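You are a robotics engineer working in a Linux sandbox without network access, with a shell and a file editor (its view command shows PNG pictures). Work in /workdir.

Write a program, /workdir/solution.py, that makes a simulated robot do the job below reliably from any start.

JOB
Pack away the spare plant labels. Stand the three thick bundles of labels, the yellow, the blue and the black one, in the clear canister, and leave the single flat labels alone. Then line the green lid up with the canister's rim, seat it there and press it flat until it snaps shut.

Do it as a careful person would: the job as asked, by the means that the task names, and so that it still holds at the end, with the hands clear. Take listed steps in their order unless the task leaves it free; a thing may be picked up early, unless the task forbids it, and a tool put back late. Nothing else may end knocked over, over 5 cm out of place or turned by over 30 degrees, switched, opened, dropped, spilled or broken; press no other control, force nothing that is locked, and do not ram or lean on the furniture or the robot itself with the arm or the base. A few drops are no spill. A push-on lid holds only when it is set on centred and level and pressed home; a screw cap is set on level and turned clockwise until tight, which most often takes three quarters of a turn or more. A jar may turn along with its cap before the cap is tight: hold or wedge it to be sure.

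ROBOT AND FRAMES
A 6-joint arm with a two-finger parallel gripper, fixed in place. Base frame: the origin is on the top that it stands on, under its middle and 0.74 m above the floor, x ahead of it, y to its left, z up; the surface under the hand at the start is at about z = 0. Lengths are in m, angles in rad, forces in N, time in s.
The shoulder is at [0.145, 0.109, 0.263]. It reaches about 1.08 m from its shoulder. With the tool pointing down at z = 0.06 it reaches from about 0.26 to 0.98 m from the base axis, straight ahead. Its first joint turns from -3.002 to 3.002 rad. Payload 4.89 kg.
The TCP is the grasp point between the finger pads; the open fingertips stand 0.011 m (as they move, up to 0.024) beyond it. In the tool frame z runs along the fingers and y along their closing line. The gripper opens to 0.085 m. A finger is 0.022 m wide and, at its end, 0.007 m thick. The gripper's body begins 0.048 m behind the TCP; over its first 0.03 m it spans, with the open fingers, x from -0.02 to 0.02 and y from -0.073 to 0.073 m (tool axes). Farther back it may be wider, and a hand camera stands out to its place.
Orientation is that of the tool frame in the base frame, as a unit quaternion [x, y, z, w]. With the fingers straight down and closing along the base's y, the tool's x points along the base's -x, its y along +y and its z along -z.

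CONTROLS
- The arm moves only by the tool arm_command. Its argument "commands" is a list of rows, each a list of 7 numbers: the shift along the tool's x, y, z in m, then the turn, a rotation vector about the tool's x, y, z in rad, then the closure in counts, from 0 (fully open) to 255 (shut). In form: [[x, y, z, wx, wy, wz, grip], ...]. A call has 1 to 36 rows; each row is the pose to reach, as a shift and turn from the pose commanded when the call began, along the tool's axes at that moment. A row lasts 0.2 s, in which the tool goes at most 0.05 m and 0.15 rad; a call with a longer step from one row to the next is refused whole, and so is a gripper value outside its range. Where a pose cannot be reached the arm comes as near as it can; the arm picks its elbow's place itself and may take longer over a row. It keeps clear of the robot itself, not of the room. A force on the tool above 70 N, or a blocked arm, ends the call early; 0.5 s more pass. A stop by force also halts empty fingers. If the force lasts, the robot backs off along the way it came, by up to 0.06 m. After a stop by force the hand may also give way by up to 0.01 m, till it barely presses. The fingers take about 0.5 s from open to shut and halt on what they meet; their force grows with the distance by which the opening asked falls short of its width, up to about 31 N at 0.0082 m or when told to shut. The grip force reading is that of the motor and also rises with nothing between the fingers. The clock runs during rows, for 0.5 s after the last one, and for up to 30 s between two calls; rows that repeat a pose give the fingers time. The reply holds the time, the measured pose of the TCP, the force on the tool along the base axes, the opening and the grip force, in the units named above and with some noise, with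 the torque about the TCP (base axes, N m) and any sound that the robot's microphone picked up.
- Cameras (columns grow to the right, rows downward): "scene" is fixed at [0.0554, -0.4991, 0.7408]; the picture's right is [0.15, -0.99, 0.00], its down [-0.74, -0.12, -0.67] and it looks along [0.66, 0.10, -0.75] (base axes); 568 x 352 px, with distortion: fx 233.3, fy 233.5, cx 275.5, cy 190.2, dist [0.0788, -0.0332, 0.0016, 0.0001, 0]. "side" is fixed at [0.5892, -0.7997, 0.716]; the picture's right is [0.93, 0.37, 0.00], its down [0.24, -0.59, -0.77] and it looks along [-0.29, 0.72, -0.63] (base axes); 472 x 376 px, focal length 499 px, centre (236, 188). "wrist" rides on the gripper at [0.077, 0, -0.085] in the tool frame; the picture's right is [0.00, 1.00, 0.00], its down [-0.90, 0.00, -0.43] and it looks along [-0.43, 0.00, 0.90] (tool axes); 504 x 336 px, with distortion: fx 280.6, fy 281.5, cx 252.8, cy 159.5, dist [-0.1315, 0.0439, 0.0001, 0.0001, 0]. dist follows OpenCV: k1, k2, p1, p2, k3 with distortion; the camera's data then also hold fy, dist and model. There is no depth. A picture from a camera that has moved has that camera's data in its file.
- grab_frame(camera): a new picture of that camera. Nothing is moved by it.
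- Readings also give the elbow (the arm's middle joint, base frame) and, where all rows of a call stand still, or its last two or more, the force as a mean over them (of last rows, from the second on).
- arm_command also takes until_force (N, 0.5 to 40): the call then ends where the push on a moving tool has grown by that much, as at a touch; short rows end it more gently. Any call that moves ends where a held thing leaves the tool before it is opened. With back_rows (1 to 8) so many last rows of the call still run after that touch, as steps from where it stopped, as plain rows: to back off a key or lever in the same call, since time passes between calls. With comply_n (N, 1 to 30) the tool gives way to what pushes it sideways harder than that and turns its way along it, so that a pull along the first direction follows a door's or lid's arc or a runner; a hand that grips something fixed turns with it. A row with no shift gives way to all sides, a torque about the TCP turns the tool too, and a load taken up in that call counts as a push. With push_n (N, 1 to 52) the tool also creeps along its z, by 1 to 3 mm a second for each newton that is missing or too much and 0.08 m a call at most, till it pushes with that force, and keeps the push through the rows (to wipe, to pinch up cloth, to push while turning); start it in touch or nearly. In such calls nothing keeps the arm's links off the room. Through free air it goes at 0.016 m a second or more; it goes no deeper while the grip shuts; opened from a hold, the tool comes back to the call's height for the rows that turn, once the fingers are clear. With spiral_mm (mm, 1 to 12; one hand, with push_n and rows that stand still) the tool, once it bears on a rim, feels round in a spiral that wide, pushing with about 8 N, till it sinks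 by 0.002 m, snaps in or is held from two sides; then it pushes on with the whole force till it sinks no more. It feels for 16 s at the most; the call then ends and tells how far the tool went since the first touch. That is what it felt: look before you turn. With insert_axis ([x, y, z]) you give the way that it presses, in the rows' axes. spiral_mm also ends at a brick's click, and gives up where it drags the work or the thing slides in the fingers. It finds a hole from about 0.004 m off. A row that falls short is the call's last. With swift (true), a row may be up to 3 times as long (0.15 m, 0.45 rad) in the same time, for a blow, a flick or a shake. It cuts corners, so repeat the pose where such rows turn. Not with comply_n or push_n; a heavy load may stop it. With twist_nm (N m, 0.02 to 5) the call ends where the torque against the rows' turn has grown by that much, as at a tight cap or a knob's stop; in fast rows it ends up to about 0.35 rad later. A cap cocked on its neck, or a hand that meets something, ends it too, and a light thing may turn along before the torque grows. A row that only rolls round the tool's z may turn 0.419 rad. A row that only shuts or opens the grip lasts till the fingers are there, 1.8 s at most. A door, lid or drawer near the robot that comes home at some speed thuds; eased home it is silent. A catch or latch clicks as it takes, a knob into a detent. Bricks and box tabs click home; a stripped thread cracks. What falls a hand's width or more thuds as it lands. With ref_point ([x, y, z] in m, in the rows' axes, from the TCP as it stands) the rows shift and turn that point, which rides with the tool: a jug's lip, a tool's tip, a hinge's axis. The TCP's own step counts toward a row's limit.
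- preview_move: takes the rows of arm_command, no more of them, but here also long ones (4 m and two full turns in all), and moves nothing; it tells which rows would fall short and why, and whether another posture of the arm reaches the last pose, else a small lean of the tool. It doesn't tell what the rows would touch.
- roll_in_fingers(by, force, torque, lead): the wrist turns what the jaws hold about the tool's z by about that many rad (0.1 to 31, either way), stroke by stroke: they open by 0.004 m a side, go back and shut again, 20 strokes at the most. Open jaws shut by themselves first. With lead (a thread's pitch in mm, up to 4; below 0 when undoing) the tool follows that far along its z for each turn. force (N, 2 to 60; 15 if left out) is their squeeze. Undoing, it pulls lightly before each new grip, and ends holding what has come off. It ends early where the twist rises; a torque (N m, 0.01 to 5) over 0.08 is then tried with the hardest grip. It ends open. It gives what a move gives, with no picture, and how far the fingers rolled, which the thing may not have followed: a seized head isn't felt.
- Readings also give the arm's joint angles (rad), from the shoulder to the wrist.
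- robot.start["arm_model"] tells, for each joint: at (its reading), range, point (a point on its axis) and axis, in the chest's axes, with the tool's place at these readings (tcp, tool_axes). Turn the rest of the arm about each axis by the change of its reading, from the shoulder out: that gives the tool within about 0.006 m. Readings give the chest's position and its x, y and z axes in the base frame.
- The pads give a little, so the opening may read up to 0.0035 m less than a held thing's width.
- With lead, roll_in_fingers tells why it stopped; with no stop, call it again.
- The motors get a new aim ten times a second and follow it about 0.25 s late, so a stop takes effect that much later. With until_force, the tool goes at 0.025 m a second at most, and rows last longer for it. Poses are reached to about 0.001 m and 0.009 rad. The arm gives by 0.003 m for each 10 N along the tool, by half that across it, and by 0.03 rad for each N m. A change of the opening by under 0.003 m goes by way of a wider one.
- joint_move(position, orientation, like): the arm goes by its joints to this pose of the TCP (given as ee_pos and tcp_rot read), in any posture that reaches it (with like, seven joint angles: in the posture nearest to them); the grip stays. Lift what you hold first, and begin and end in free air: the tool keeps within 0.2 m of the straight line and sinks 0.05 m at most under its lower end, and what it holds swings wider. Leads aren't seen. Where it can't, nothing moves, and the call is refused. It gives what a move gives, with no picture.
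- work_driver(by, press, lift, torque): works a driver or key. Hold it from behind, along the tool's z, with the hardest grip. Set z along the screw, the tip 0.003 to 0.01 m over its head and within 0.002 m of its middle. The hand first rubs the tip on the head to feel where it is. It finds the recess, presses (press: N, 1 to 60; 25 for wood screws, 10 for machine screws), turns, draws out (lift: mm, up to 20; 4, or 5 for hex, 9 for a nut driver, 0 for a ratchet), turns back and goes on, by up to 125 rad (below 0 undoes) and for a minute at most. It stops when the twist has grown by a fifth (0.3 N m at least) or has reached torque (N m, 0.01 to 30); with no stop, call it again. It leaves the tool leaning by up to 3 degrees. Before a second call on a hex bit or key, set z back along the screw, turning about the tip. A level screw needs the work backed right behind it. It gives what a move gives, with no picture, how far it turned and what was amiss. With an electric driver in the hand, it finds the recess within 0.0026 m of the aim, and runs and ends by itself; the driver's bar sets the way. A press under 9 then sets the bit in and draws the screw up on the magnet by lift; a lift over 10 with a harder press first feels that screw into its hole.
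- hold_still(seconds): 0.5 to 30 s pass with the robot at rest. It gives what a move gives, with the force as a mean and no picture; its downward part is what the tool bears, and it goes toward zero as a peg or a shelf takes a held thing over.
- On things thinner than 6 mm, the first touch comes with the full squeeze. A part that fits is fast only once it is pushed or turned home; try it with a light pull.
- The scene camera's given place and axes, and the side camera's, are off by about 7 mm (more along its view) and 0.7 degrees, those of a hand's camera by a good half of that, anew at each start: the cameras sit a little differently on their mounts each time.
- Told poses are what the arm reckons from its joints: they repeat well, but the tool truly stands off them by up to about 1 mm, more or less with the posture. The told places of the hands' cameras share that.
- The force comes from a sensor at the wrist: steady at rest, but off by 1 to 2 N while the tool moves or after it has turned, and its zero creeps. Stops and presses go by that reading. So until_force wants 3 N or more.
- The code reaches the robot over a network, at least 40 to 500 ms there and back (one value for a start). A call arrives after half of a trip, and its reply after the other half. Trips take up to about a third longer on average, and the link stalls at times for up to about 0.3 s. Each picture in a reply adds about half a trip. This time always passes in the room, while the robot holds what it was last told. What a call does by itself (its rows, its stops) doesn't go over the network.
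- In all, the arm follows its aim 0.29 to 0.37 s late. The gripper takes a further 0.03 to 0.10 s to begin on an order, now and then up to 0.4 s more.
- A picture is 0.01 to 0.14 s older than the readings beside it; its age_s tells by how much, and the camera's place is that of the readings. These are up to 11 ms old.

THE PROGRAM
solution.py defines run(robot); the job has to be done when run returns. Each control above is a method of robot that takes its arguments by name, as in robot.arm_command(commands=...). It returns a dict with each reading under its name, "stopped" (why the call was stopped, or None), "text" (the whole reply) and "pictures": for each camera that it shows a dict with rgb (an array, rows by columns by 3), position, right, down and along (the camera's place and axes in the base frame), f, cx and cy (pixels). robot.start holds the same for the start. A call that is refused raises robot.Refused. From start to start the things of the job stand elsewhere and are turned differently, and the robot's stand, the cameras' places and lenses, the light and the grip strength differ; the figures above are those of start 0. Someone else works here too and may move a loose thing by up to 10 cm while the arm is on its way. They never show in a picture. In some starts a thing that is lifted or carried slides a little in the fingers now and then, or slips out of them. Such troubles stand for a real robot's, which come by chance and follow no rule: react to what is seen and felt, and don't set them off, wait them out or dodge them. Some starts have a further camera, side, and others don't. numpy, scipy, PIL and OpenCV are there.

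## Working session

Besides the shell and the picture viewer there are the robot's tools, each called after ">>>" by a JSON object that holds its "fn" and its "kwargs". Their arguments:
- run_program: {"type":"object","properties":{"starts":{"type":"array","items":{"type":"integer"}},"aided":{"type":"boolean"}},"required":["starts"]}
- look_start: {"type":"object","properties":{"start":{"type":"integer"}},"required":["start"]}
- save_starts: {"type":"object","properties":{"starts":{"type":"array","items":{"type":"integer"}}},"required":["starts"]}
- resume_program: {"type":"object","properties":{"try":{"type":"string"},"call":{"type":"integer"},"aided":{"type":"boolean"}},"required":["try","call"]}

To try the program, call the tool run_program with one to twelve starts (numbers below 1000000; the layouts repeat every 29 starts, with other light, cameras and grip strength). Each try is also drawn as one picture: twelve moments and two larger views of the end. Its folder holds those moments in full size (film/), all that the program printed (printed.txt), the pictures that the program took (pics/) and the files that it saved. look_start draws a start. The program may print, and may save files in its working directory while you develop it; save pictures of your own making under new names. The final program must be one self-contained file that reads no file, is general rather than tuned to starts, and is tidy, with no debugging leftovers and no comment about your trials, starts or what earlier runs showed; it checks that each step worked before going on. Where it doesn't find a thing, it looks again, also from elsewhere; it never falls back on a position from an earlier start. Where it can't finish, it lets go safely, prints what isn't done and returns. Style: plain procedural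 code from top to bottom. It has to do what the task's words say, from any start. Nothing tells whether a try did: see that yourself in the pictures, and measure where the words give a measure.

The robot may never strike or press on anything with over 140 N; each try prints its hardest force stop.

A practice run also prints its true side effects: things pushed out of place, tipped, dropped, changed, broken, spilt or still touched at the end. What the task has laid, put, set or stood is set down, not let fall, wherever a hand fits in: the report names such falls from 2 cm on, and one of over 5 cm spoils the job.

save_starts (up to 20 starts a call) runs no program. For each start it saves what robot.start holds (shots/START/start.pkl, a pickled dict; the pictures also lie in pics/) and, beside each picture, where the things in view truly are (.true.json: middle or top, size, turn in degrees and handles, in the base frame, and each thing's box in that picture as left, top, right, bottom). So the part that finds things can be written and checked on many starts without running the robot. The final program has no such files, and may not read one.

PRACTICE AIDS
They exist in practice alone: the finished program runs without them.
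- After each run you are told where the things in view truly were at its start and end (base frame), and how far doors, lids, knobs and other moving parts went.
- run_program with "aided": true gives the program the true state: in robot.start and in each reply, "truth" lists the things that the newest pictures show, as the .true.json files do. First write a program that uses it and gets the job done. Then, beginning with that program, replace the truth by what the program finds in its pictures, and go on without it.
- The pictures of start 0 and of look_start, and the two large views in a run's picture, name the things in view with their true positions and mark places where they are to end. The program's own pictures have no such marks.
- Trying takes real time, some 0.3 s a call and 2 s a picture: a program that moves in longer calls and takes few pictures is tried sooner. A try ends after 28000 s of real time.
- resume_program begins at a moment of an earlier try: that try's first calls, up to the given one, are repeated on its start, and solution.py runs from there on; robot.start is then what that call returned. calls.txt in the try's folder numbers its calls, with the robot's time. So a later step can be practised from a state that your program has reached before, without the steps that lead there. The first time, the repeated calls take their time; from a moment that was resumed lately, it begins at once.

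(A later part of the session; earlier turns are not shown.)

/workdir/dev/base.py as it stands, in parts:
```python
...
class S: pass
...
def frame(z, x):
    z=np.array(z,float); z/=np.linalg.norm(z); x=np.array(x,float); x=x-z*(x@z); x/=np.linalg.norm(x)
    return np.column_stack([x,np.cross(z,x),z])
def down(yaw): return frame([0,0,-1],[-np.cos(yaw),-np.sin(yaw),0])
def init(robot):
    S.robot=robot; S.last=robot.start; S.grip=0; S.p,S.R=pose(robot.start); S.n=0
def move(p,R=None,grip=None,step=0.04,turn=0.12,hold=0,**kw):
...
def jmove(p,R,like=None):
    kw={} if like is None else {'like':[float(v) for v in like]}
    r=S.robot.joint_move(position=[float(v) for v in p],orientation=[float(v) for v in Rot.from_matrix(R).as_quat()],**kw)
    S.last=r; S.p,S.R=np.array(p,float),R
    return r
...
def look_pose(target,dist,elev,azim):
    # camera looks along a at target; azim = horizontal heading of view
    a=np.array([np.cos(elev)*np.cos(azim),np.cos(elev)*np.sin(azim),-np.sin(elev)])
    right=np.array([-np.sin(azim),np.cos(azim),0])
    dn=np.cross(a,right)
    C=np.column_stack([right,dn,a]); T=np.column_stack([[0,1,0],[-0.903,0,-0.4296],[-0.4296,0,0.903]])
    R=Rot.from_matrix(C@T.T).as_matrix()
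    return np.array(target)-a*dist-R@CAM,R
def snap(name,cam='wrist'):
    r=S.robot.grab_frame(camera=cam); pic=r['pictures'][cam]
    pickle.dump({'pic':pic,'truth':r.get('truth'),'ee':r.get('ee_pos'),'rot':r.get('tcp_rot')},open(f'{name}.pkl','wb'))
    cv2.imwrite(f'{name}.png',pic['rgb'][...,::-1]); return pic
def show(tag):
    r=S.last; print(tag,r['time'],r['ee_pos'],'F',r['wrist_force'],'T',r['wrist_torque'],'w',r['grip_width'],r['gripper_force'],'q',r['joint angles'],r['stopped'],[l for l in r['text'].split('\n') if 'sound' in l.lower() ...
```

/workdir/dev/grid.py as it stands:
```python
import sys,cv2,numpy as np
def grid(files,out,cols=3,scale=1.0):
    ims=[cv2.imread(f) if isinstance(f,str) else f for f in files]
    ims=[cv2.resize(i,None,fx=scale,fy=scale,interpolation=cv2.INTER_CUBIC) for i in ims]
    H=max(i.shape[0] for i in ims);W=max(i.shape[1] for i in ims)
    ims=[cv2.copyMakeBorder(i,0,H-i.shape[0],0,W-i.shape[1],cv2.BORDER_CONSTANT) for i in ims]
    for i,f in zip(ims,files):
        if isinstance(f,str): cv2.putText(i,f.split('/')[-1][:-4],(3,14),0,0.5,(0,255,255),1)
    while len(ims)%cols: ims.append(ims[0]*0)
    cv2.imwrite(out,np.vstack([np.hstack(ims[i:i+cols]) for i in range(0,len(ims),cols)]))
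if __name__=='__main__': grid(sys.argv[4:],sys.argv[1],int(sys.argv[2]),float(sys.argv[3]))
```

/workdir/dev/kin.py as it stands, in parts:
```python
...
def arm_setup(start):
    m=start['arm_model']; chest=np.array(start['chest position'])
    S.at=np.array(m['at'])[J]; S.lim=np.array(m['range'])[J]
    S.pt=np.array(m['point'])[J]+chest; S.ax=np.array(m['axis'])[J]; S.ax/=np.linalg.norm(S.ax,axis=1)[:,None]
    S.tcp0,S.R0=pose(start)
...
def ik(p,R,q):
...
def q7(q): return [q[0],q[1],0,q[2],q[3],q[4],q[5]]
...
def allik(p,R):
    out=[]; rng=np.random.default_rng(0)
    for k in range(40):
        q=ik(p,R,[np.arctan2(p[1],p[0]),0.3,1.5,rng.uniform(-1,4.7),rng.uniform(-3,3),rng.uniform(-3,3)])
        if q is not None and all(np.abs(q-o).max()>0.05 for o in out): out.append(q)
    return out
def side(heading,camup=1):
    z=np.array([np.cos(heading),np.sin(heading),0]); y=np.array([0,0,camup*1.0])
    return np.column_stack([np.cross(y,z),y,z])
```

```bash
cd /workdir; cat > dev/e3.py <<'E'
def run(robot):
    init(robot); arm_setup(robot.start)
    # clear the bundles out of the way is not needed here
    R=down(np.pi/2)
    move([0.45,0.112,0.22],R,grip=90,hold=1); show('a')
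    move([0.45,0.112,0.17],R)
    R=down(-np.pi/2)
    move([0.45,0.112,0.22],down(0));move([0.45,0.112,0.22],R)
    move([0.45,0.112,0.03],R)
    move([0.45,0.178,0.03],R,step=0.008); show('pushed')
    move([0.45,0.17,0.03],R); move([0.45,0.17,0.2],R,grip=0)
    p,R=look_pose([0.45,0.25,0.02],0.22,1.5,-np.pi/2); move(p,R); snap('top')
    move([0.45,0.36,0.2],R)
    R=side(-np.pi/2,-1)
    q=ik(np.array([0.45,0.36,0.15]),R,[0.733,1.201,1.251,0.882,2.408,1.57])
    jmove([0.45,0.36,0.15],R,q7(q)); show('j')
    move([0.45,0.36,0.014],R); show('low'); snap('low'); snap('lows','side')
    print([t for t in S.last['truth'] if 'lid' in t['name']])
E
cat dev/base.py dev/kin.py dev/e3.py > solution.py
```

```text
(no output)
```

>>> {"fn": "run_program", "kwargs": {"starts": [1], "aided": true}}

```text
start 1: the program ran to its end; ended at 29 s after 15 calls; force stops 1, the hardest at 70 N; side effects: none; picture: runs/005_start1/film.png
truly, at the start (base frame, m): bundle of plant labels middle [0.452, 0.051, 0.069], turned 21.0 degrees; label canister middle [0.529, -0.262, 0.092], turned -1.0 degrees; bundle of plant labels middle [0.301, -0.177, 0.069], turned 88.0 degrees; bundle of plant labels middle [0.385, -0.126, 0.069], turned -156.0 degrees; plant mister trigger middle [0.829, 0.235, 0.18], turned to -0.0 degrees (shut 0.0, open 20.0); plant mister middle [0.8, 0.225, 0.112], turned -160.0 degrees; canister lid middle [0.45, 0.19, 0.014], turned 180.0 degrees
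truly, at the end (base frame, m): bundle of plant labels middle [0.451, 0.094, 0.03], turned -5.0 degrees; label canister middle [0.529, -0.262, 0.092], turned -1.0 degrees; bundle of plant labels middle [0.301, -0.177, 0.069], turned 88.0 degrees; bundle of plant labels middle [0.385, -0.126, 0.069], turned -156.0 degrees; canister lid middle [0.461, 0.208, 0.014], turned -180.0 degrees; plant mister middle [0.8, 0.225, 0.112], turned -160.0 degrees; plant label middle [0.458, -0.016, 0.001], turned -177.0 degrees; plant label middle [0.462, -0.049, 0.001], turned 178.0 degrees; plant mister trigger middle [0.829, 0.235, 0.18], turned to -0.0 degrees (shut 0.0, open 20.0); plant label middle [0.466, -0.082, 0.001], turned -175.0 degrees; sponge middle [0.785, 0.06, 0.016]
truly, parts that move: plant mister trigger turns from 0 (shut) to 20 (open) degrees: -0 at the start, -0 to -0 on the way, -0 at the end
a 3.8 [0.4497, 0.1121, 0.2197] F [-2.4, -0.5, 2.8] T [0.09, -0.41, -0.03] w 0.0553 0.1 q [-0.058, -0.091, 0.0, 2.271, 2.178, 1.569, -1.628] None []
STOP stopped in row 5: the force on the tool passed its limit at 70 N (the readings are from after the stop); the commanded pose is now the measured one
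off [ 0.0025 -0.0043  0.0153] time: 17.5
ee_pos: [0.4525, 0.1737, 0.0453]
tcp_rot: [0.708, 0.706, 0.005, 0.005]
wrist_force: [-1.1, -14.6, 42.6]
wrist_torque: [-0.45, -0.11, 0.05]
grip_width: 0.0598
gripper_force: 15.5
joint angles: [0.101, 0.408, 0.0, 2.379, 2.8, 1.573, 1.674]
elbow: [0.227, 0.024, 0.6531]
joints allow a turn about the tool's z of: [1.222, -4.712]
chest position: [-0.0002, 0.0001, 0.263]
chest axes: [[1.0, 0.0, 0.0007], [0.0, 1.0, 0.0002], [-0.0007, -0.0002, 1.0]]
stops so far: 1, the hardest at 70 N
pushed 17.5 [0.4525, 0.1737, 0.0453] F [-1.1, -14.6, 42.6] T [-0.45, -0.11, 0.05] w 0.0598 15.5 q [0.101, 0.408, 0.0, 2.379, 2.8, 1.573, 1.674] None []
off [0.0024 0.0035 0.0154] time: 18.6
ee_pos: [0.4524, 0.1735, 0.0454]
tcp_rot: [0.708, 0.706, 0.009, 0.002]
wrist_force: [-0.3, 10.2, 40.7]
wrist_torque: [-0.22, 0.05, 0.02]
grip_width: 0.0595
gripper_force: 15.2
joint angles: [0.094, 0.407, 0.0, 2.382, 2.803, 1.564, 1.667]
elbow: [0.227, 0.0231, 0.653]
joints allow a turn about the tool's z of: [1.396, -4.712]
chest position: [-0.0002, 0.0002, 0.263]
chest axes: [[1.0, 0.0, 0.0006], [0.0, 1.0, 0.0002], [-0.0006, -0.0002, 1.0]]
stops so far: 1, the hardest at 70 N
j 27.0 [0.4495, 0.3601, 0.15] F [2.4, -0.7, -0.7] T [-0.07, 0.01, -0.3] w 0.0851 0.1 q [0.808, 1.079, 0.0, 1.065, 0.579, 2.334, 1.567] None []
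low 28.6 [0.4495, 0.3593, 0.014] F [1.9, -0.2, -0.4] T [0.02, 0.02, -0.2] w 0.0851 0.1 q [0.808, 1.307, 0.0, 0.986, 0.724, 2.332, 1.571] None []
[{'name': 'canister lid', 'centre': [0.461, 0.208, 0.014], 'size': [0.133, 0.121, 0.027], 'yaw': -180.0, 'tilt': 0, 'foot_top_z': [0.0, 0.027]}]
```

```bash
cd /workdir; cat > dev/e4.py <<'E'
def run(robot):
    init(robot); arm_setup(robot.start)
    c=robot.start['pictures']['scene']
    a=c['along']; 
    R=frame(c['down'],-a)
    p=c['position']+a*0.26+c['down']*0.07
    print(p,R, allik(p,R))
    R=frame([0,0,-1],-a)
    p=c['position']+a*0.27; p[2]-=0.05
    move(p,R); show('x')
    for g in (0,120,150,165,180,255):
        move(p,R,grip=g,hold=3); show(str(g)); snap(f'g{g}','scene')
    R2=R@Rot.from_rotvec([0,0,np.pi/2]).as_matrix()
    move(p,R2,grip=180); snap('s1','scene')
    move(p,R)
    R2=R@Rot.from_rotvec([0,0,-np.pi/2]).as_matrix()
    move(p,R2,grip=180); snap('s2','scene')
E
cat dev/base.py dev/kin.py dev/e4.py > solution.py
```

```text
(no output)
```

>>> {"fn": "run_program", "kwargs": {"starts": [1]}}

```text
start 1: the program ran to its end; ended at 26 s after 18 calls; force stops 0; side effects: none; picture: runs/006_start1/film.png
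truly, at the start (base frame, m): bundle of plant labels middle [0.452, 0.051, 0.069], turned 21.0 degrees; label canister middle [0.529, -0.262, 0.092], turned -1.0 degrees; bundle of plant labels middle [0.301, -0.177, 0.069], turned 88.0 degrees; bundle of plant labels middle [0.385, -0.126, 0.069], turned -156.0 degrees; plant mister trigger middle [0.829, 0.235, 0.18], turned to -0.0 degrees (shut 0.0, open 20.0); plant mister middle [0.8, 0.225, 0.112], turned -160.0 degrees; canister lid middle [0.45, 0.19, 0.014], turned 180.0 degrees
truly, at the end (base frame, m): bundle of plant labels middle [0.452, 0.051, 0.069], turned 21.0 degrees; label canister middle [0.529, -0.262, 0.092], turned -1.0 degrees; bundle of plant labels middle [0.301, -0.177, 0.069], turned 88.0 degrees; bundle of plant labels middle [0.385, -0.126, 0.069], turned -156.0 degrees
truly, parts that move: plant mister trigger turns from 0 (shut) to 20 (open) degrees: -0 at the start, -0 to -0 on the way, -0 at the end
[0.252019 0.422186 0.413761] [[-8.52274683e-01  3.59817121e-01 -3.79683427e-01]
 [ 3.28690237e-01  9.33022850e-01  1.46393610e-01]
 [ 4.06928241e-01 -3.06682536e-05 -9.13460128e-01]] [array([ 0.65433521,  0.40684333,  1.26921602,  4.58941206, -1.21619577,
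       -2.16057652]), array([ 0.65433027, -0.06537166,  1.71204049,  1.41861874,  1.21631875,
        0.98107771])]
x 2.7 [0.2867, 0.4086, 0.4233] F [-0.1, 0.2, 0.0] T [0.0, -0.02, 0.03] w 0.0851 0.1 q [0.771, -0.103, 0.0, 1.726, 1.621, 1.569, 1.14] None []
0 4.4 [0.287, 0.4085, 0.4233] F [-0.4, 0.3, 0.3] T [-0.03, -0.08, 0.03] w 0.0851 0.1 q [0.773, -0.103, 0.0, 1.726, 1.621, 1.573, 1.14] None []
120 6.4 [0.287, 0.4085, 0.4233] F [0.2, 0.4, 0.1] T [-0.04, 0.0, 0.02] w 0.0451 0.0 q [0.773, -0.103, 0.0, 1.726, 1.621, 1.573, 1.14] None []
150 8.5 [0.287, 0.4085, 0.4233] F [0.0, 0.0, -0.1] T [0.0, -0.05, 0.03] w 0.0353 0.0 q [0.773, -0.103, 0.0, 1.726, 1.621, 1.573, 1.14] None []
165 10.5 [0.287, 0.4085, 0.4233] F [-0.3, 0.0, 0.3] T [0.01, -0.07, 0.02] w 0.0301 0.1 q [0.773, -0.103, 0.0, 1.726, 1.621, 1.573, 1.14] None []
180 12.6 [0.287, 0.4085, 0.4233] F [-0.4, 0.0, 0.0] T [0.02, -0.08, 0.01] w 0.0252 0.1 q [0.773, -0.103, 0.0, 1.726, 1.621, 1.573, 1.14] None []
255 14.6 [0.287, 0.4085, 0.4233] F [-0.5, 0.1, 0.2] T [0.01, -0.09, 0.01] w 0.0 16.5 q [0.773, -0.103, 0.0, 1.726, 1.621, 1.573, 1.14] None []
```

```bash
cd /workdir; cat > dev/t.py <<'E'
import sys; sys.path.insert(0,'dev')
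from base import *
from grid import grid
def proj(pic,P):
    v=(P-pic['position'])@np.column_stack([pic['right'],pic['down'],pic['along']])
    x,y=v[...,0]/v[...,2],v[...,1]/v[...,2]
    k1,k2,p1,p2,k3=pic.get('dist',np.zeros(5)); r2=x*x+y*y; g=1+k1*r2+k2*r2*r2+k3*r2**3
    return np.stack([pic['f']*(x*g+2*p1*x*y+p2*(r2+2*x*x))+pic['cx'],pic.get('fy',pic['f'])*(y*g+p1*(r2+2*y*y)+2*p2*x*y)+pic['cy']],-1)
ims=[]
for n in ('g0','g150','g180','g255','s1','s2'):
    d=pickle.load(open(f'runs/006_start1/{n}.pkl','rb')); pic=d['pic']; p=np.array(d['ee']); R=Rot.from_quat(d['rot']).as_matrix()
    a,b=np.meshgrid(np.arange(-0.12,0.12,0.0004),np.arange(-0.18,0.04,0.0004))
    P=p+a[...,None]*R[:,1 if n[0]=='g' else 0]+b[...,None]*R[:,2]
    uv=proj(pic,P).astype(np.float32)
    im=cv2.remap(pic['rgb'][...,::-1].copy(),uv,None,cv2.INTER_CUBIC); im=(255*(im/255.)**0.6).astype(np.uint8)
    for k in range(0,600,50): cv2.line(im,(k,0),(k,550),(0,0,255) if k==300 else (0,200,0),1)
    for k in range(0,550,50): cv2.line(im,(0,k),(600,k),(0,0,255) if k==450 else (0,200,0),1)
    ims.append(im)
grid(ims,'out/g.png',3)
E
python3 dev/t.py
```

```text
Traceback (most recent call last):
  File "/workdir/dev/t.py", line 11, in <module>
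    d=pickle.load(open(f'runs/006_start1/{n}.pkl','rb')); pic=d['pic']; p=np.array(d['ee']); R=Rot.from_quat(d['rot']).as_matrix()
                                                                                               ~~~~~~~~~~~~~^^^^^^^^^^
  File "scipy/spatial/transform/_rotation.pyx", line 1012, in scipy.spatial.transform._rotation.Rotation.from_quat
  File "scipy/spatial/transform/_rotation.pyx", line 850, in scipy.spatial.transform._rotation.Rotation.__init__
ValueError: Expected `quat` to have shape (4,) or (N, 4), got ().
```

View /workdir/out/g.png

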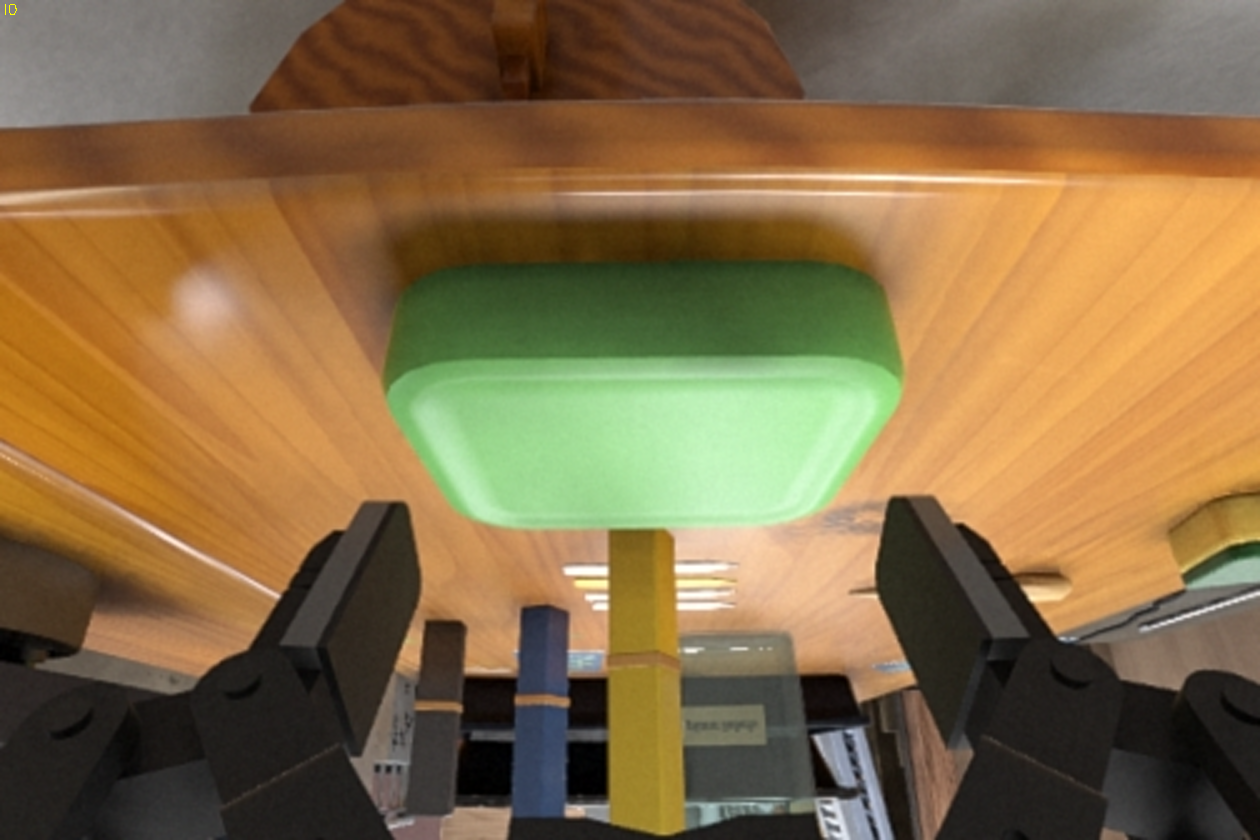

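```bash
cd /workdir; sed -i "s/p=np.array(d\['ee'\]); R=Rot.from_quat(d\['rot'\]).as_matrix()/p=np.array([0.287, 0.4085, 0.4233]); R=frame([0,0,-1],-pic['along'])/; s/R\[:,1 if n\[0\]=='g' else 0\]/R[:,1]/" dev/t.py; sed -i "s/'ee':r.get('ee_pos'),'rot':r.get('tcp_rot')/'ee':S.last['ee_pos'],'rot':S.last['tcp_rot']/" dev/base.py; sed -n '/^def proj/,/^ims/p' dev/t.py | head -n -1 >> dev/base.py; python3 dev/t.py
```

```text
(no output)
```

View /workdir/out/g.png

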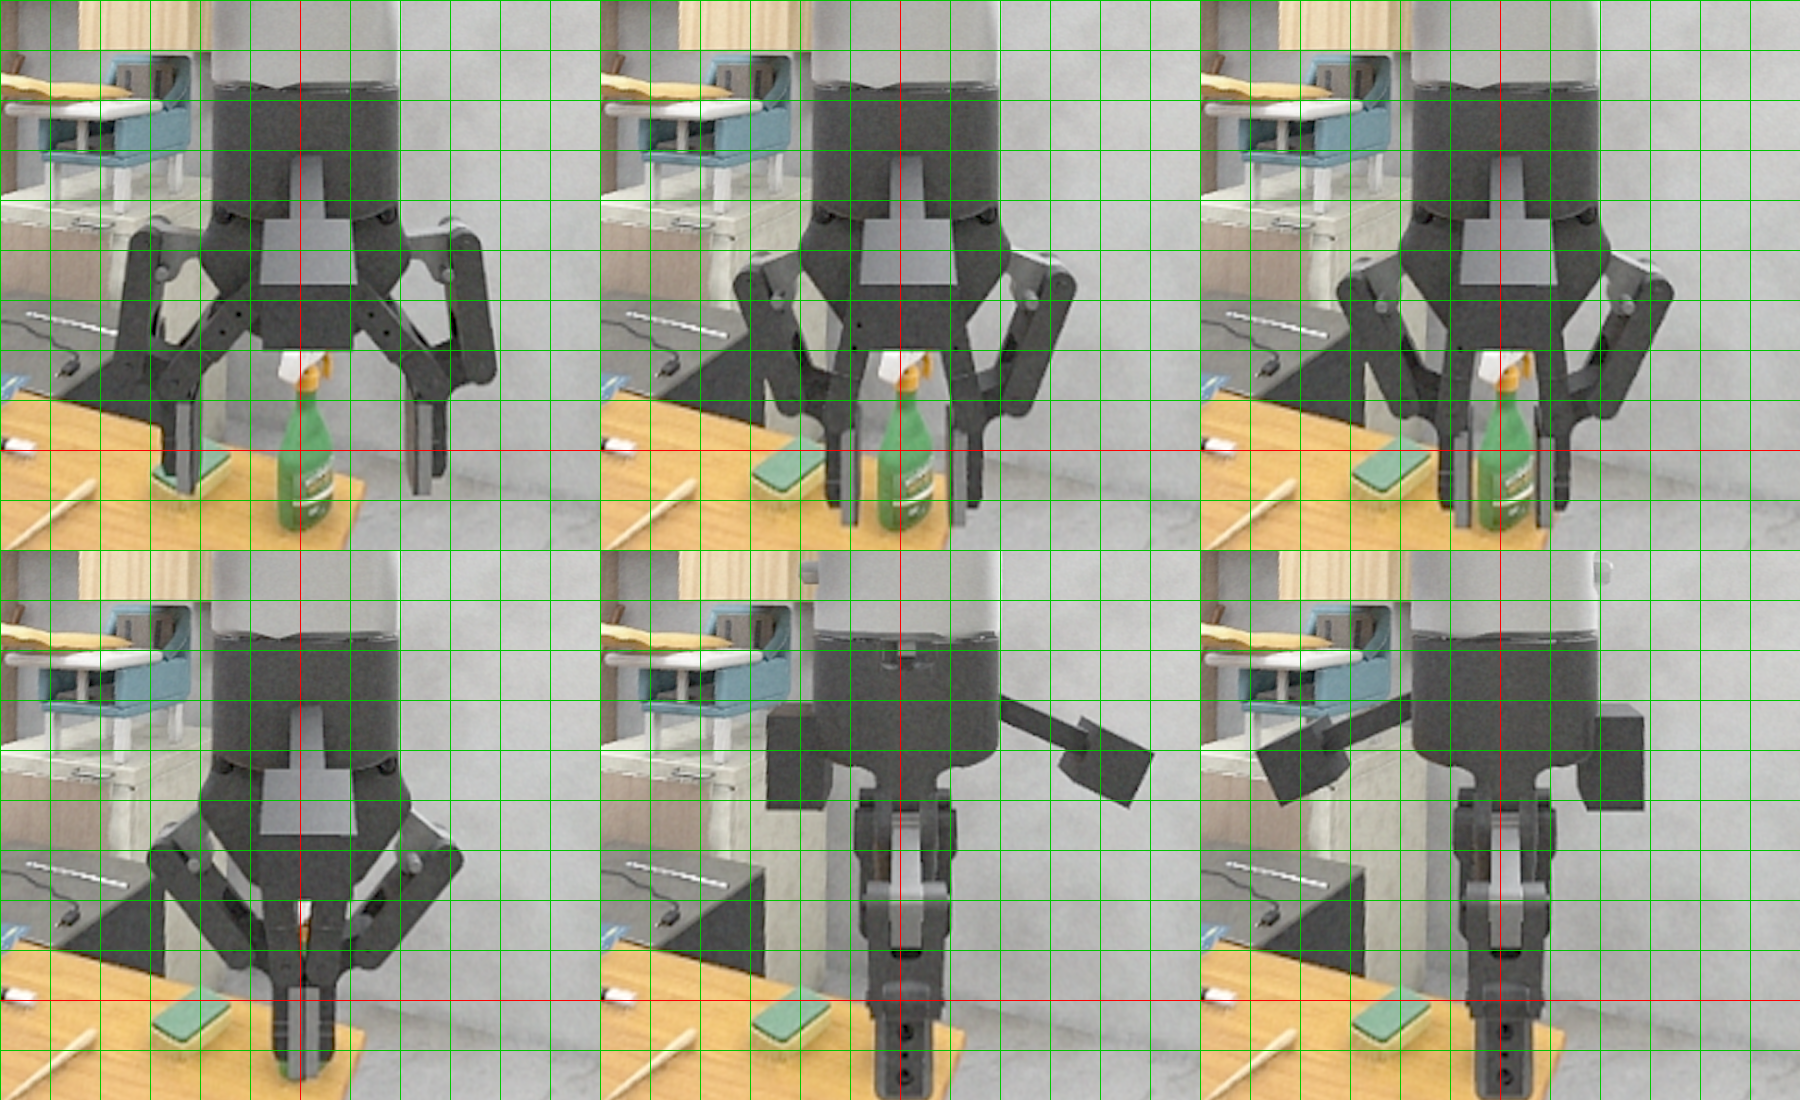

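```bash
cd /workdir; cat > dev/e5.py <<'E'
def counts(w): return int(round(255*(1-w/0.0851)))
def wrap(a,per=2*np.pi): return (a+per/2)%per-per/2
def yaw_now(): return np.arctan2(-S.R[1,0],-S.R[0,0])
def goto(p,yaw,**kw):
    y0=yaw_now(); 
    return move(p,down(yaw),**kw)
def run(robot):
    init(robot); arm_setup(robot.start)
    T=robot.start['truth']
    can=[t for t in T if t['name']=='label canister'][0]; c=np.array(can['centre'][:2]); cy=np.radians(can['yaw'])
    bs=[t for t in T if 'bundle' in t['name']]
    py=wrap(cy+np.pi/2,np.pi); u=np.array([np.cos(py),np.sin(py)])
    for b,off in zip(bs,(-0.030,-0.001,0.028)):
        y=wrap(np.radians(b['yaw']),np.pi); xy=b['centre'][:2]
        move([*xy,0.36],down(y),grip=counts(0.06))
        move([*xy,0.138-0.012+0.0225]); move(S.p,grip=255,hold=3); show('grasp')
        move([*xy,0.37]); snap(f'held{off}')
        t=c+u*off
        move([*t,0.37],down(py)); snap(f'over{off}')
        move([*t,0.17],step=0.02); show('in')
        move([*t,0.14],step=0.003,until_force=3); show('down')
        move(S.p,grip=counts(0.038),hold=2); show('open'); snap(f'open{off}')
        move([*t,0.36],step=0.02); snap(f'after{off}')
        print([t for t in S.last['truth'] if 'bundle' in t['name'] or 'canis' in t['name']])
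    R=down(-np.pi/2)
    move([0.45,0.112,0.3],R,grip=90)
    move([0.45,0.112,0.03],R)
    move([0.45,0.178,0.03],R,step=0.008); show('pushed')
    move([0.45,0.17,0.03],R); move([0.45,0.17,0.2],R,grip=0)
    p,R=look_pose([0.45,0.25,0.02],0.22,1.5,-np.pi/2); move(p,R); snap('top')
    move([0.45,0.36,0.2],R)
    R=side(-np.pi/2,-1)
    q=ik(np.array([0.45,0.36,0.15]),R,[0.733,1.201,1.251,0.882,2.408,1.57])
    jmove([0.45,0.36,0.15],R,q7(q)); show('j')
    move([0.45,0.36,0.014],R); show('low'); snap('low'); snap('lows','side')
    print([t for t in S.last['truth'] if 'lid' in t['name']])
E
cat dev/base.py dev/kin.py dev/e5.py > solution.py
```

```text
(no output)
```

>>> {"fn": "run_program", "kwargs": {"starts": [1], "aided": true}}

```text
start 1: the program ran to its end; ended at 88 s after 51 calls; force stops 0; side effects: none; picture: runs/007_start1/film.png
truly, at the start (base frame, m): bundle of plant labels middle [0.452, 0.051, 0.069], turned 21.0 degrees; label canister middle [0.529, -0.262, 0.092], turned -1.0 degrees; bundle of plant labels middle [0.301, -0.177, 0.069], turned 88.0 degrees; bundle of plant labels middle [0.385, -0.126, 0.069], turned -156.0 degrees; plant mister trigger middle [0.829, 0.235, 0.18], turned to -0.0 degrees (shut 0.0, open 20.0); plant mister middle [0.8, 0.225, 0.112], turned -160.0 degrees; canister lid middle [0.45, 0.19, 0.014], turned 180.0 degrees
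truly, at the end (base frame, m): bundle of plant labels middle [0.529, -0.292, 0.073], turned 89.0 degrees; label canister middle [0.529, -0.262, 0.092], turned -1.0 degrees; bundle of plant labels middle [0.529, -0.263, 0.073], turned 88.0 degrees; bundle of plant labels middle [0.531, -0.234, 0.073], turned -91.0 degrees; canister lid middle [0.45, 0.25, 0.014], turned -180.0 degrees; plant mister middle [0.8, 0.225, 0.112], turned -160.0 degrees; plant label middle [0.458, -0.016, 0.001], turned -177.0 degrees; plant label middle [0.462, -0.049, 0.001], turned 178.0 degrees; plant mister trigger middle [0.829, 0.235, 0.18], turned to -0.0 degrees (shut 0.0, open 20.0); plant label middle [0.466, -0.082, 0.001], turned -175.0 degrees; sponge middle [0.785, 0.06, 0.016]
truly, parts that move: plant mister trigger turns from 0 (shut) to 20 (open) degrees: -0 at the start, -0 to -0 on the way, -0 at the end
.262, 0.092], 'size': [0.124, 0.112, 0.184], 'yaw': -1.0, 'tilt': 0, 'foot_top_z': [0.0, 0.184]}, {'name': 'bundle of plant labels', 'centre': [0.529, -0.263, 0.073], 'size': [0.025, 0.031, 0.138], 'yaw': 88.0, 'tilt': 0, 'foot_top_z': [0.004, 0.142]}, {'name': 'bundle of plant labels', 'centre': [0.385, -0.126, 0.069], 'size': [0.025, 0.031, 0.138], 'yaw': -156.0, 'tilt': 0, 'foot_top_z': [0.0, 0.138]}]
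grasp 49.7 [0.3844, -0.1263, 0.1485] F [0.8, 1.5, -0.9] T [-0.25, 0.17, 0.03] w 0.0301 20.8 q [-0.768, -0.086, 0.0, 2.513, 2.429, 1.567, -1.192] None []
in 57.8 [0.5299, -0.2334, 0.17] F [-0.4, -0.5, -0.7] T [0.06, -0.02, -0.01] w 0.0301 20.3 q [-0.721, 0.271, 0.0, 2.03, 2.306, 1.567, -2.278] None []
STOP stopped in row 8: the force on the tool changed by as much as was asked; the commanded pose now lies on the row's line, as far along as the tool got
down 60.1 [0.5301, -0.2337, 0.1524] F [1.1, 0.3, 1.3] T [-0.02, 0.18, -0.01] w 0.0301 20.9 q [-0.721, 0.302, 0.0, 2.044, 2.351, 1.567, -2.278] stopped in row 8: the force on the tool changed by as much as was asked; the commanded pose now lies on the row's line, as far along as the tool got []
open 61.8 [0.5302, -0.2337, 0.1524] F [1.0, 0.0, 0.6] T [0.01, 0.14, -0.01] w 0.0381 0.1 q [-0.721, 0.302, 0.0, 2.044, 2.351, 1.567, -2.278] None []
[{'name': 'bundle of plant labels', 'centre': [0.529, -0.292, 0.073], 'size': [0.025, 0.031, 0.138], 'yaw': 89.0, 'tilt': 0, 'foot_top_z': [0.004, 0.142]}, {'name': 'label canister', 'centre': [0.529, -0.262, 0.092], 'size': [0.124, 0.112, 0.184], 'yaw': -1.0, 'tilt': 0, 'foot_top_z': [0.0, 0.184]}, {'name': 'bundle of plant labels', 'centre': [0.529, -0.263, 0.073], 'size': [0.025, 0.031, 0.138], 'yaw': 88.0, 'tilt': 0, 'foot_top_z': [0.004, 0.142]}, {'name': 'bundle of plant labels', 'centre': [0.531, -0.234, 0.073], 'size': [0.025, 0.031, 0.138], 'yaw': -91.0, 'tilt': 0, 'foot_top_z': [0.004, 0.142]}]
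pushed 76.3 [0.4485, 0.1781, 0.03] F [3.6, 2.3, -4.2] T [-0.38, 0.62, 0.08] w 0.0553 0.0 q [0.11, 0.452, 0.0, 2.379, 2.831, 1.569, 1.681] None []
j 85.8 [0.4499, 0.3602, 0.1495] F [5.0, 1.7, -3.2] T [-0.44, 0.08, -0.6] w 0.0851 0.0 q [0.808, 1.082, 0.0, 1.061, 0.574, 2.332, 1.567] None []
low 87.5 [0.4501, 0.3598, 0.0143] F [5.3, 1.6, -2.5] T [-0.33, 0.09, -0.63] w 0.0851 0.1 q [0.808, 1.309, 0.0, 0.983, 0.721, 2.334, 1.571] None []
[{'name': 'canister lid', 'centre': [0.45, 0.25, 0.014], 'size': [0.133, 0.121, 0.027], 'yaw': -180.0, 'tilt': 0, 'foot_top_z': [0.0, 0.027]}]
```

```bash
cd /workdir; R=runs/007_start1; grep -v STOP $R/printed.txt | grep -v '^\[' | cut -c1-110; python3 dev/grid.py out/g.png 4 0.95 $R/{held-0.03,over-0.03,open-0.03,after-0.03,held0.028,over0.028,open0.028,after0.028,top,low,lows}.png
```

```text
grasp 6.2 [0.4521, 0.0512, 0.1489] F [-0.7, -0.4, 1.8] T [0.07, -0.13, 0.01] w 0.0301 20.2 q [-0.216, 0.037, 0
in 14.4 [0.5287, -0.2917, 0.1699] F [-2.8, -2.3, 1.8] T [0.36, -0.47, -0.03] w 0.0301 20.5 q [-0.801, 0.328, 0
down 16.6 [0.5289, -0.2919, 0.1527] F [0.4, 0.0, 0.6] T [0.0, 0.05, -0.01] w 0.0301 20.4 q [-0.801, 0.356, 0.0
open 18.3 [0.5289, -0.2919, 0.1527] F [0.3, 0.6, 0.0] T [-0.07, 0.04, -0.01] w 0.0381 0.1 q [-0.801, 0.356, 0.
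grasp 28.0 [0.3005, -0.1775, 0.1487] F [0.5, 0.5, 0.3] T [-0.08, 0.07, 0.0] w 0.0301 20.1 q [-1.101, -0.241, 0
in 35.5 [0.5284, -0.2636, 0.1703] F [-0.3, 0.4, -0.7] T [-0.03, -0.03, 0.0] w 0.0301 21.4 q [-0.764, 0.298, 0.
down 37.8 [0.5283, -0.2637, 0.1522] F [-0.4, 0.1, 0.4] T [0.01, 0.0, -0.03] w 0.0301 21.5 q [-0.764, 0.33, 0.0
open 39.5 [0.5283, -0.2637, 0.1522] F [-0.2, -0.5, -0.4] T [0.07, -0.01, -0.02] w 0.0381 0.0 q [-0.764, 0.33, 
grasp 49.7 [0.3844, -0.1263, 0.1485] F [0.8, 1.5, -0.9] T [-0.25, 0.17, 0.03] w 0.0301 20.8 q [-0.768, -0.086,
in 57.8 [0.5299, -0.2334, 0.17] F [-0.4, -0.5, -0.7] T [0.06, -0.02, -0.01] w 0.0301 20.3 q [-0.721, 0.271, 0.
down 60.1 [0.5301, -0.2337, 0.1524] F [1.1, 0.3, 1.3] T [-0.02, 0.18, -0.01] w 0.0301 20.9 q [-0.721, 0.302, 0
open 61.8 [0.5302, -0.2337, 0.1524] F [1.0, 0.0, 0.6] T [0.01, 0.14, -0.01] w 0.0381 0.1 q [-0.721, 0.302, 0.0
pushed 76.3 [0.4485, 0.1781, 0.03] F [3.6, 2.3, -4.2] T [-0.38, 0.62, 0.08] w 0.0553 0.0 q [0.11, 0.452, 0.0, 
j 85.8 [0.4499, 0.3602, 0.1495] F [5.0, 1.7, -3.2] T [-0.44, 0.08, -0.6] w 0.0851 0.0 q [0.808, 1.082, 0.0, 1.
low 87.5 [0.4501, 0.3598, 0.0143] F [5.3, 1.6, -2.5] T [-0.33, 0.09, -0.63] w 0.0851 0.1 q [0.808, 1.309, 0.0,
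```

View /workdir/out/g.png

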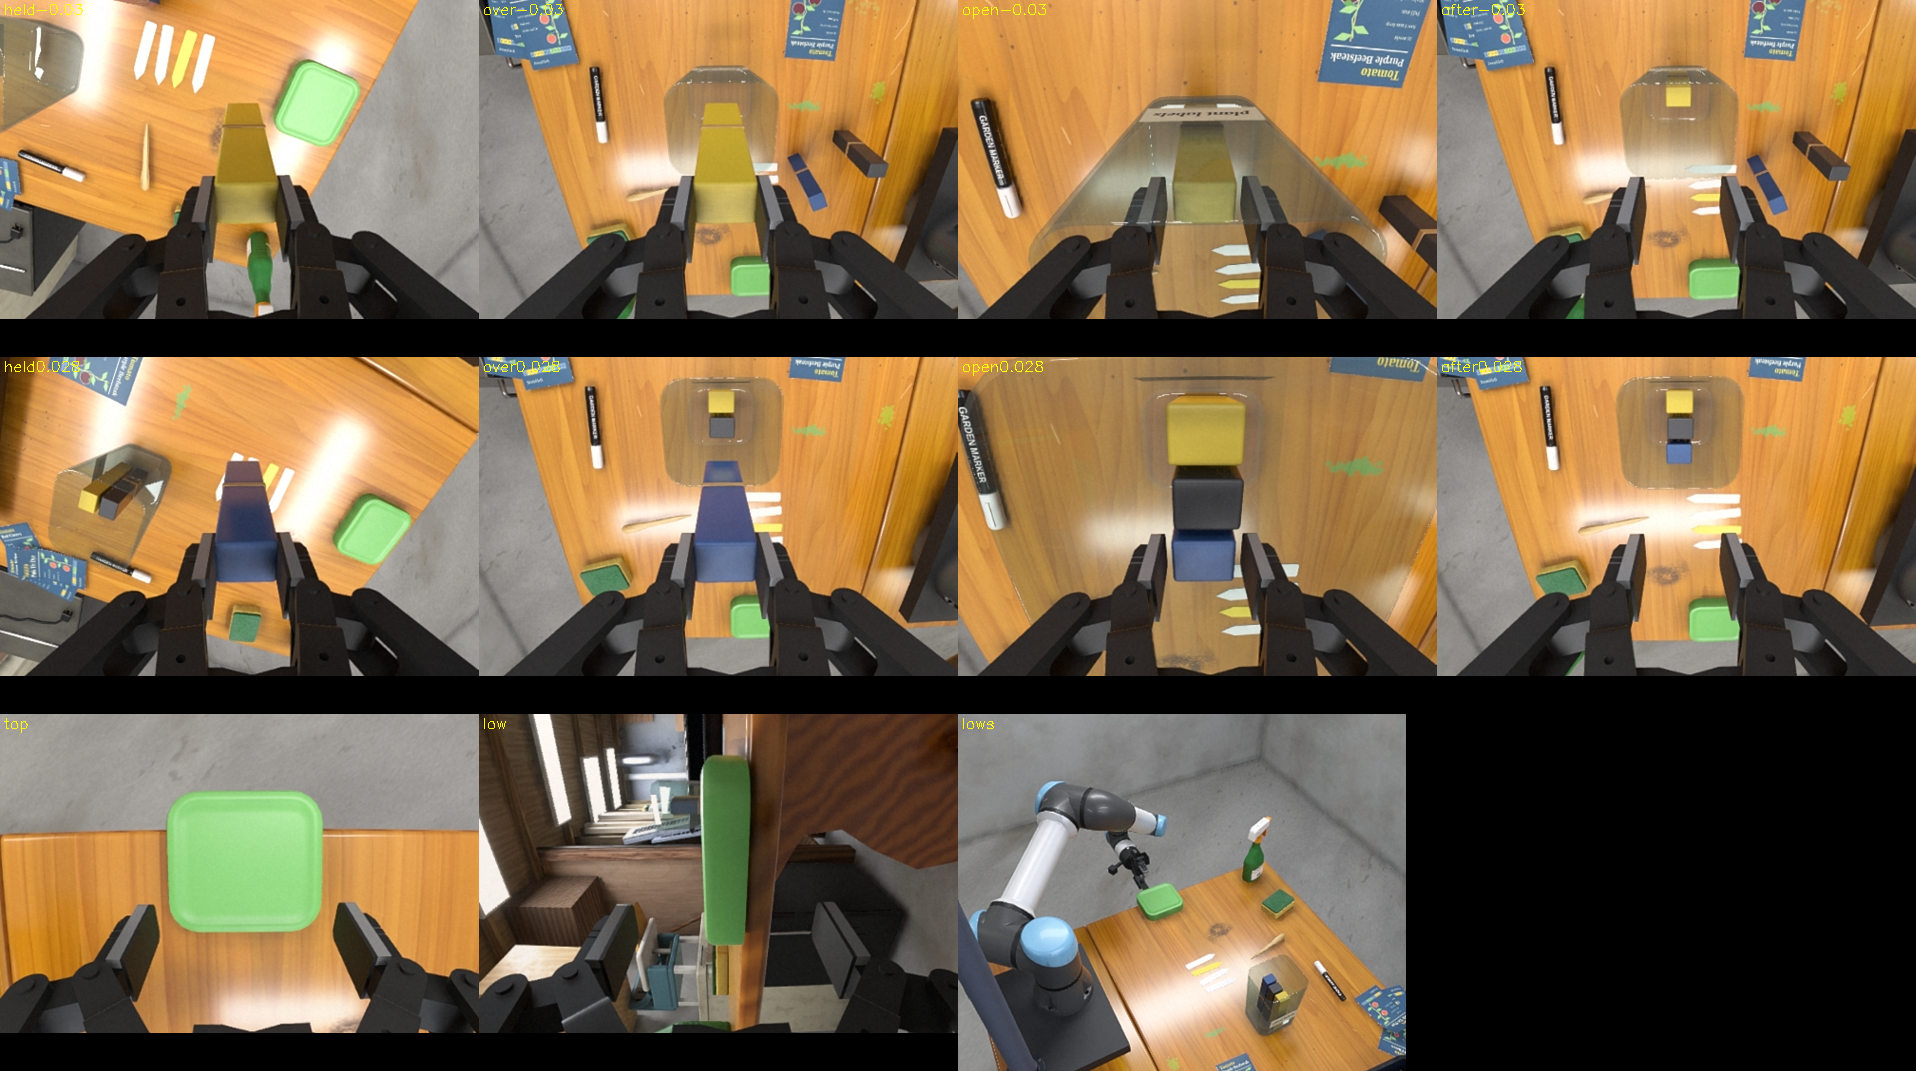

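```bash
cd /workdir; tail -5 runs/007_start1/calls.txt; cat >> dev/kin.py <<'E'
def counts(w): return int(round(255*(1-w/0.0851)))
def wrap(a,per=2*np.pi): return (a+per/2)%per-per/2
def tr(name='lid'):
    return [(t['centre'],t['yaw'],t['tilt']) for t in S.last.get('truth',[]) if name in t['name']]
E
cat > dev/e6.py <<'E'
def run(robot):
    init(robot); arm_setup(robot.start)
    R=side(-np.pi/2,-1)
    move([0.45,0.35,-0.06],R); snap('under')
    move([0.45,0.36,0.0135],R,grip=counts(0.045))
    for d in (0.008,0.005,0.003):
        y=0.3105-d+0.0222
        move([0.45,y,0.0135],R,step=0.01); move(S.p,grip=255,hold=3); show(f'g{d}')
        move([0.45,y,0.04],R,step=0.01,hold=3); show('lift'); snap(f'lift{d}'); print(tr())
        move([0.45,y,0.0135],R,step=0.005); move(S.p,grip=counts(0.045),hold=2); print(tr())
E
cat dev/base.py dev/kin.py dev/e6.py > solution.py
```

```text
47 82.7 s arm_command
48 85.8 s joint_move
49 87.5 s arm_command
50 87.6 s grab_frame
51 87.8 s grab_frame
```

>>> {"fn": "resume_program", "kwargs": {"try": "runs/007_start1", "call": 49, "aided": true}}

```text
start 1: the program ran to its end; ended at 117 s after 21 calls; force stops 0; side effects: none; picture: runs/008_start1/film.png
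truly, at the start (base frame, m): bundle of plant labels middle [0.452, 0.051, 0.069], turned 21.0 degrees; label canister middle [0.529, -0.262, 0.092], turned -1.0 degrees; bundle of plant labels middle [0.301, -0.177, 0.069], turned 88.0 degrees; bundle of plant labels middle [0.385, -0.126, 0.069], turned -156.0 degrees; plant mister trigger middle [0.829, 0.235, 0.18], turned to -0.0 degrees (shut 0.0, open 20.0); plant mister middle [0.8, 0.225, 0.112], turned -160.0 degrees; canister lid middle [0.45, 0.19, 0.014], turned 180.0 degrees
truly, at the end (base frame, m): bundle of plant labels middle [0.529, -0.292, 0.073], turned 89.0 degrees; label canister middle [0.529, -0.262, 0.092], turned -1.0 degrees; bundle of plant labels middle [0.529, -0.263, 0.073], turned 88.0 degrees; bundle of plant labels middle [0.531, -0.234, 0.073], turned -91.0 degrees; canister lid middle [0.45, 0.246, 0.014], turned 180.0 degrees; plant label middle [0.458, -0.016, 0.001], turned -177.0 degrees; plant mister middle [0.8, 0.225, 0.112], turned -160.0 degrees; plant label middle [0.462, -0.049, 0.001], turned 178.0 degrees; plant label middle [0.466, -0.082, 0.001], turned -175.0 degrees; plant mister trigger middle [0.829, 0.235, 0.18], turned to -0.0 degrees (shut 0.0, open 20.0); sponge middle [0.785, 0.06, 0.016]; plant label middle [0.47, -0.115, 0.001], turned 178.0 degrees
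truly, parts that move: plant mister trigger turns from 0 (shut) to 20 (open) degrees: -0 at the start, -0 to -0 on the way, -0 at the end
g0.008 93.6 [0.4504, 0.3245, 0.0132] F [5.2, 2.0, -3.2] T [-0.44, 0.12, -0.64] w 0.0269 20.8 q [0.771, 1.251, 0.0, 1.126, 0.808, 2.37, 1.567] None []
lift 95.7 [0.4506, 0.3245, 0.0396] F [5.3, 1.9, -3.7] T [-0.45, 0.09, -0.68] w 0.0269 21.1 q [0.771, 1.203, 0.0, 1.15, 0.784, 2.37, 1.567] None []
[([0.45, 0.249, 0.04], -180.0, 1)]
[([0.45, 0.249, 0.014], -180.0, 0)]
g0.005 102.4 [0.4501, 0.328, 0.0131] F [4.5, 1.9, -2.3] T [-0.35, 0.08, -0.54] w 0.0269 20.3 q [0.775, 1.257, 0.0, 1.114, 0.801, 2.365, 1.567] None []
lift 104.4 [0.4504, 0.3278, 0.0398] F [5.2, 1.8, -3.7] T [-0.42, 0.1, -0.66] w 0.0269 20.4 q [0.775, 1.206, 0.0, 1.138, 0.777, 2.367, 1.567] None []
[([0.45, 0.248, 0.041], -180.0, 1)]
[([0.45, 0.248, 0.014], 180.0, 0)]
g0.003 111.2 [0.4503, 0.3296, 0.0127] F [5.1, 1.7, -3.1] T [-0.41, 0.09, -0.64] w 0.0192 21.1 q [0.777, 1.26, 0.0, 1.105, 0.796, 2.363, 1.569] None []
lift 113.2 [0.4504, 0.3297, 0.0394] F [5.2, 2.6, -3.8] T [-0.46, 0.12, -0.65] w 0.0192 21.1 q [0.777, 1.211, 0.0, 1.129, 0.771, 2.363, 1.569] None []
[([0.45, 0.247, 0.042], 180.0, 1)]
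[([0.45, 0.246, 0.014], 180.0, 0)]
```

```bash
cd /workdir; R=runs/008_start1; python3 dev/grid.py out/g.png 2 1.7 $R/{under,lift0.008,lift0.005,lift0.003}.png
```

```text
(no output)
```

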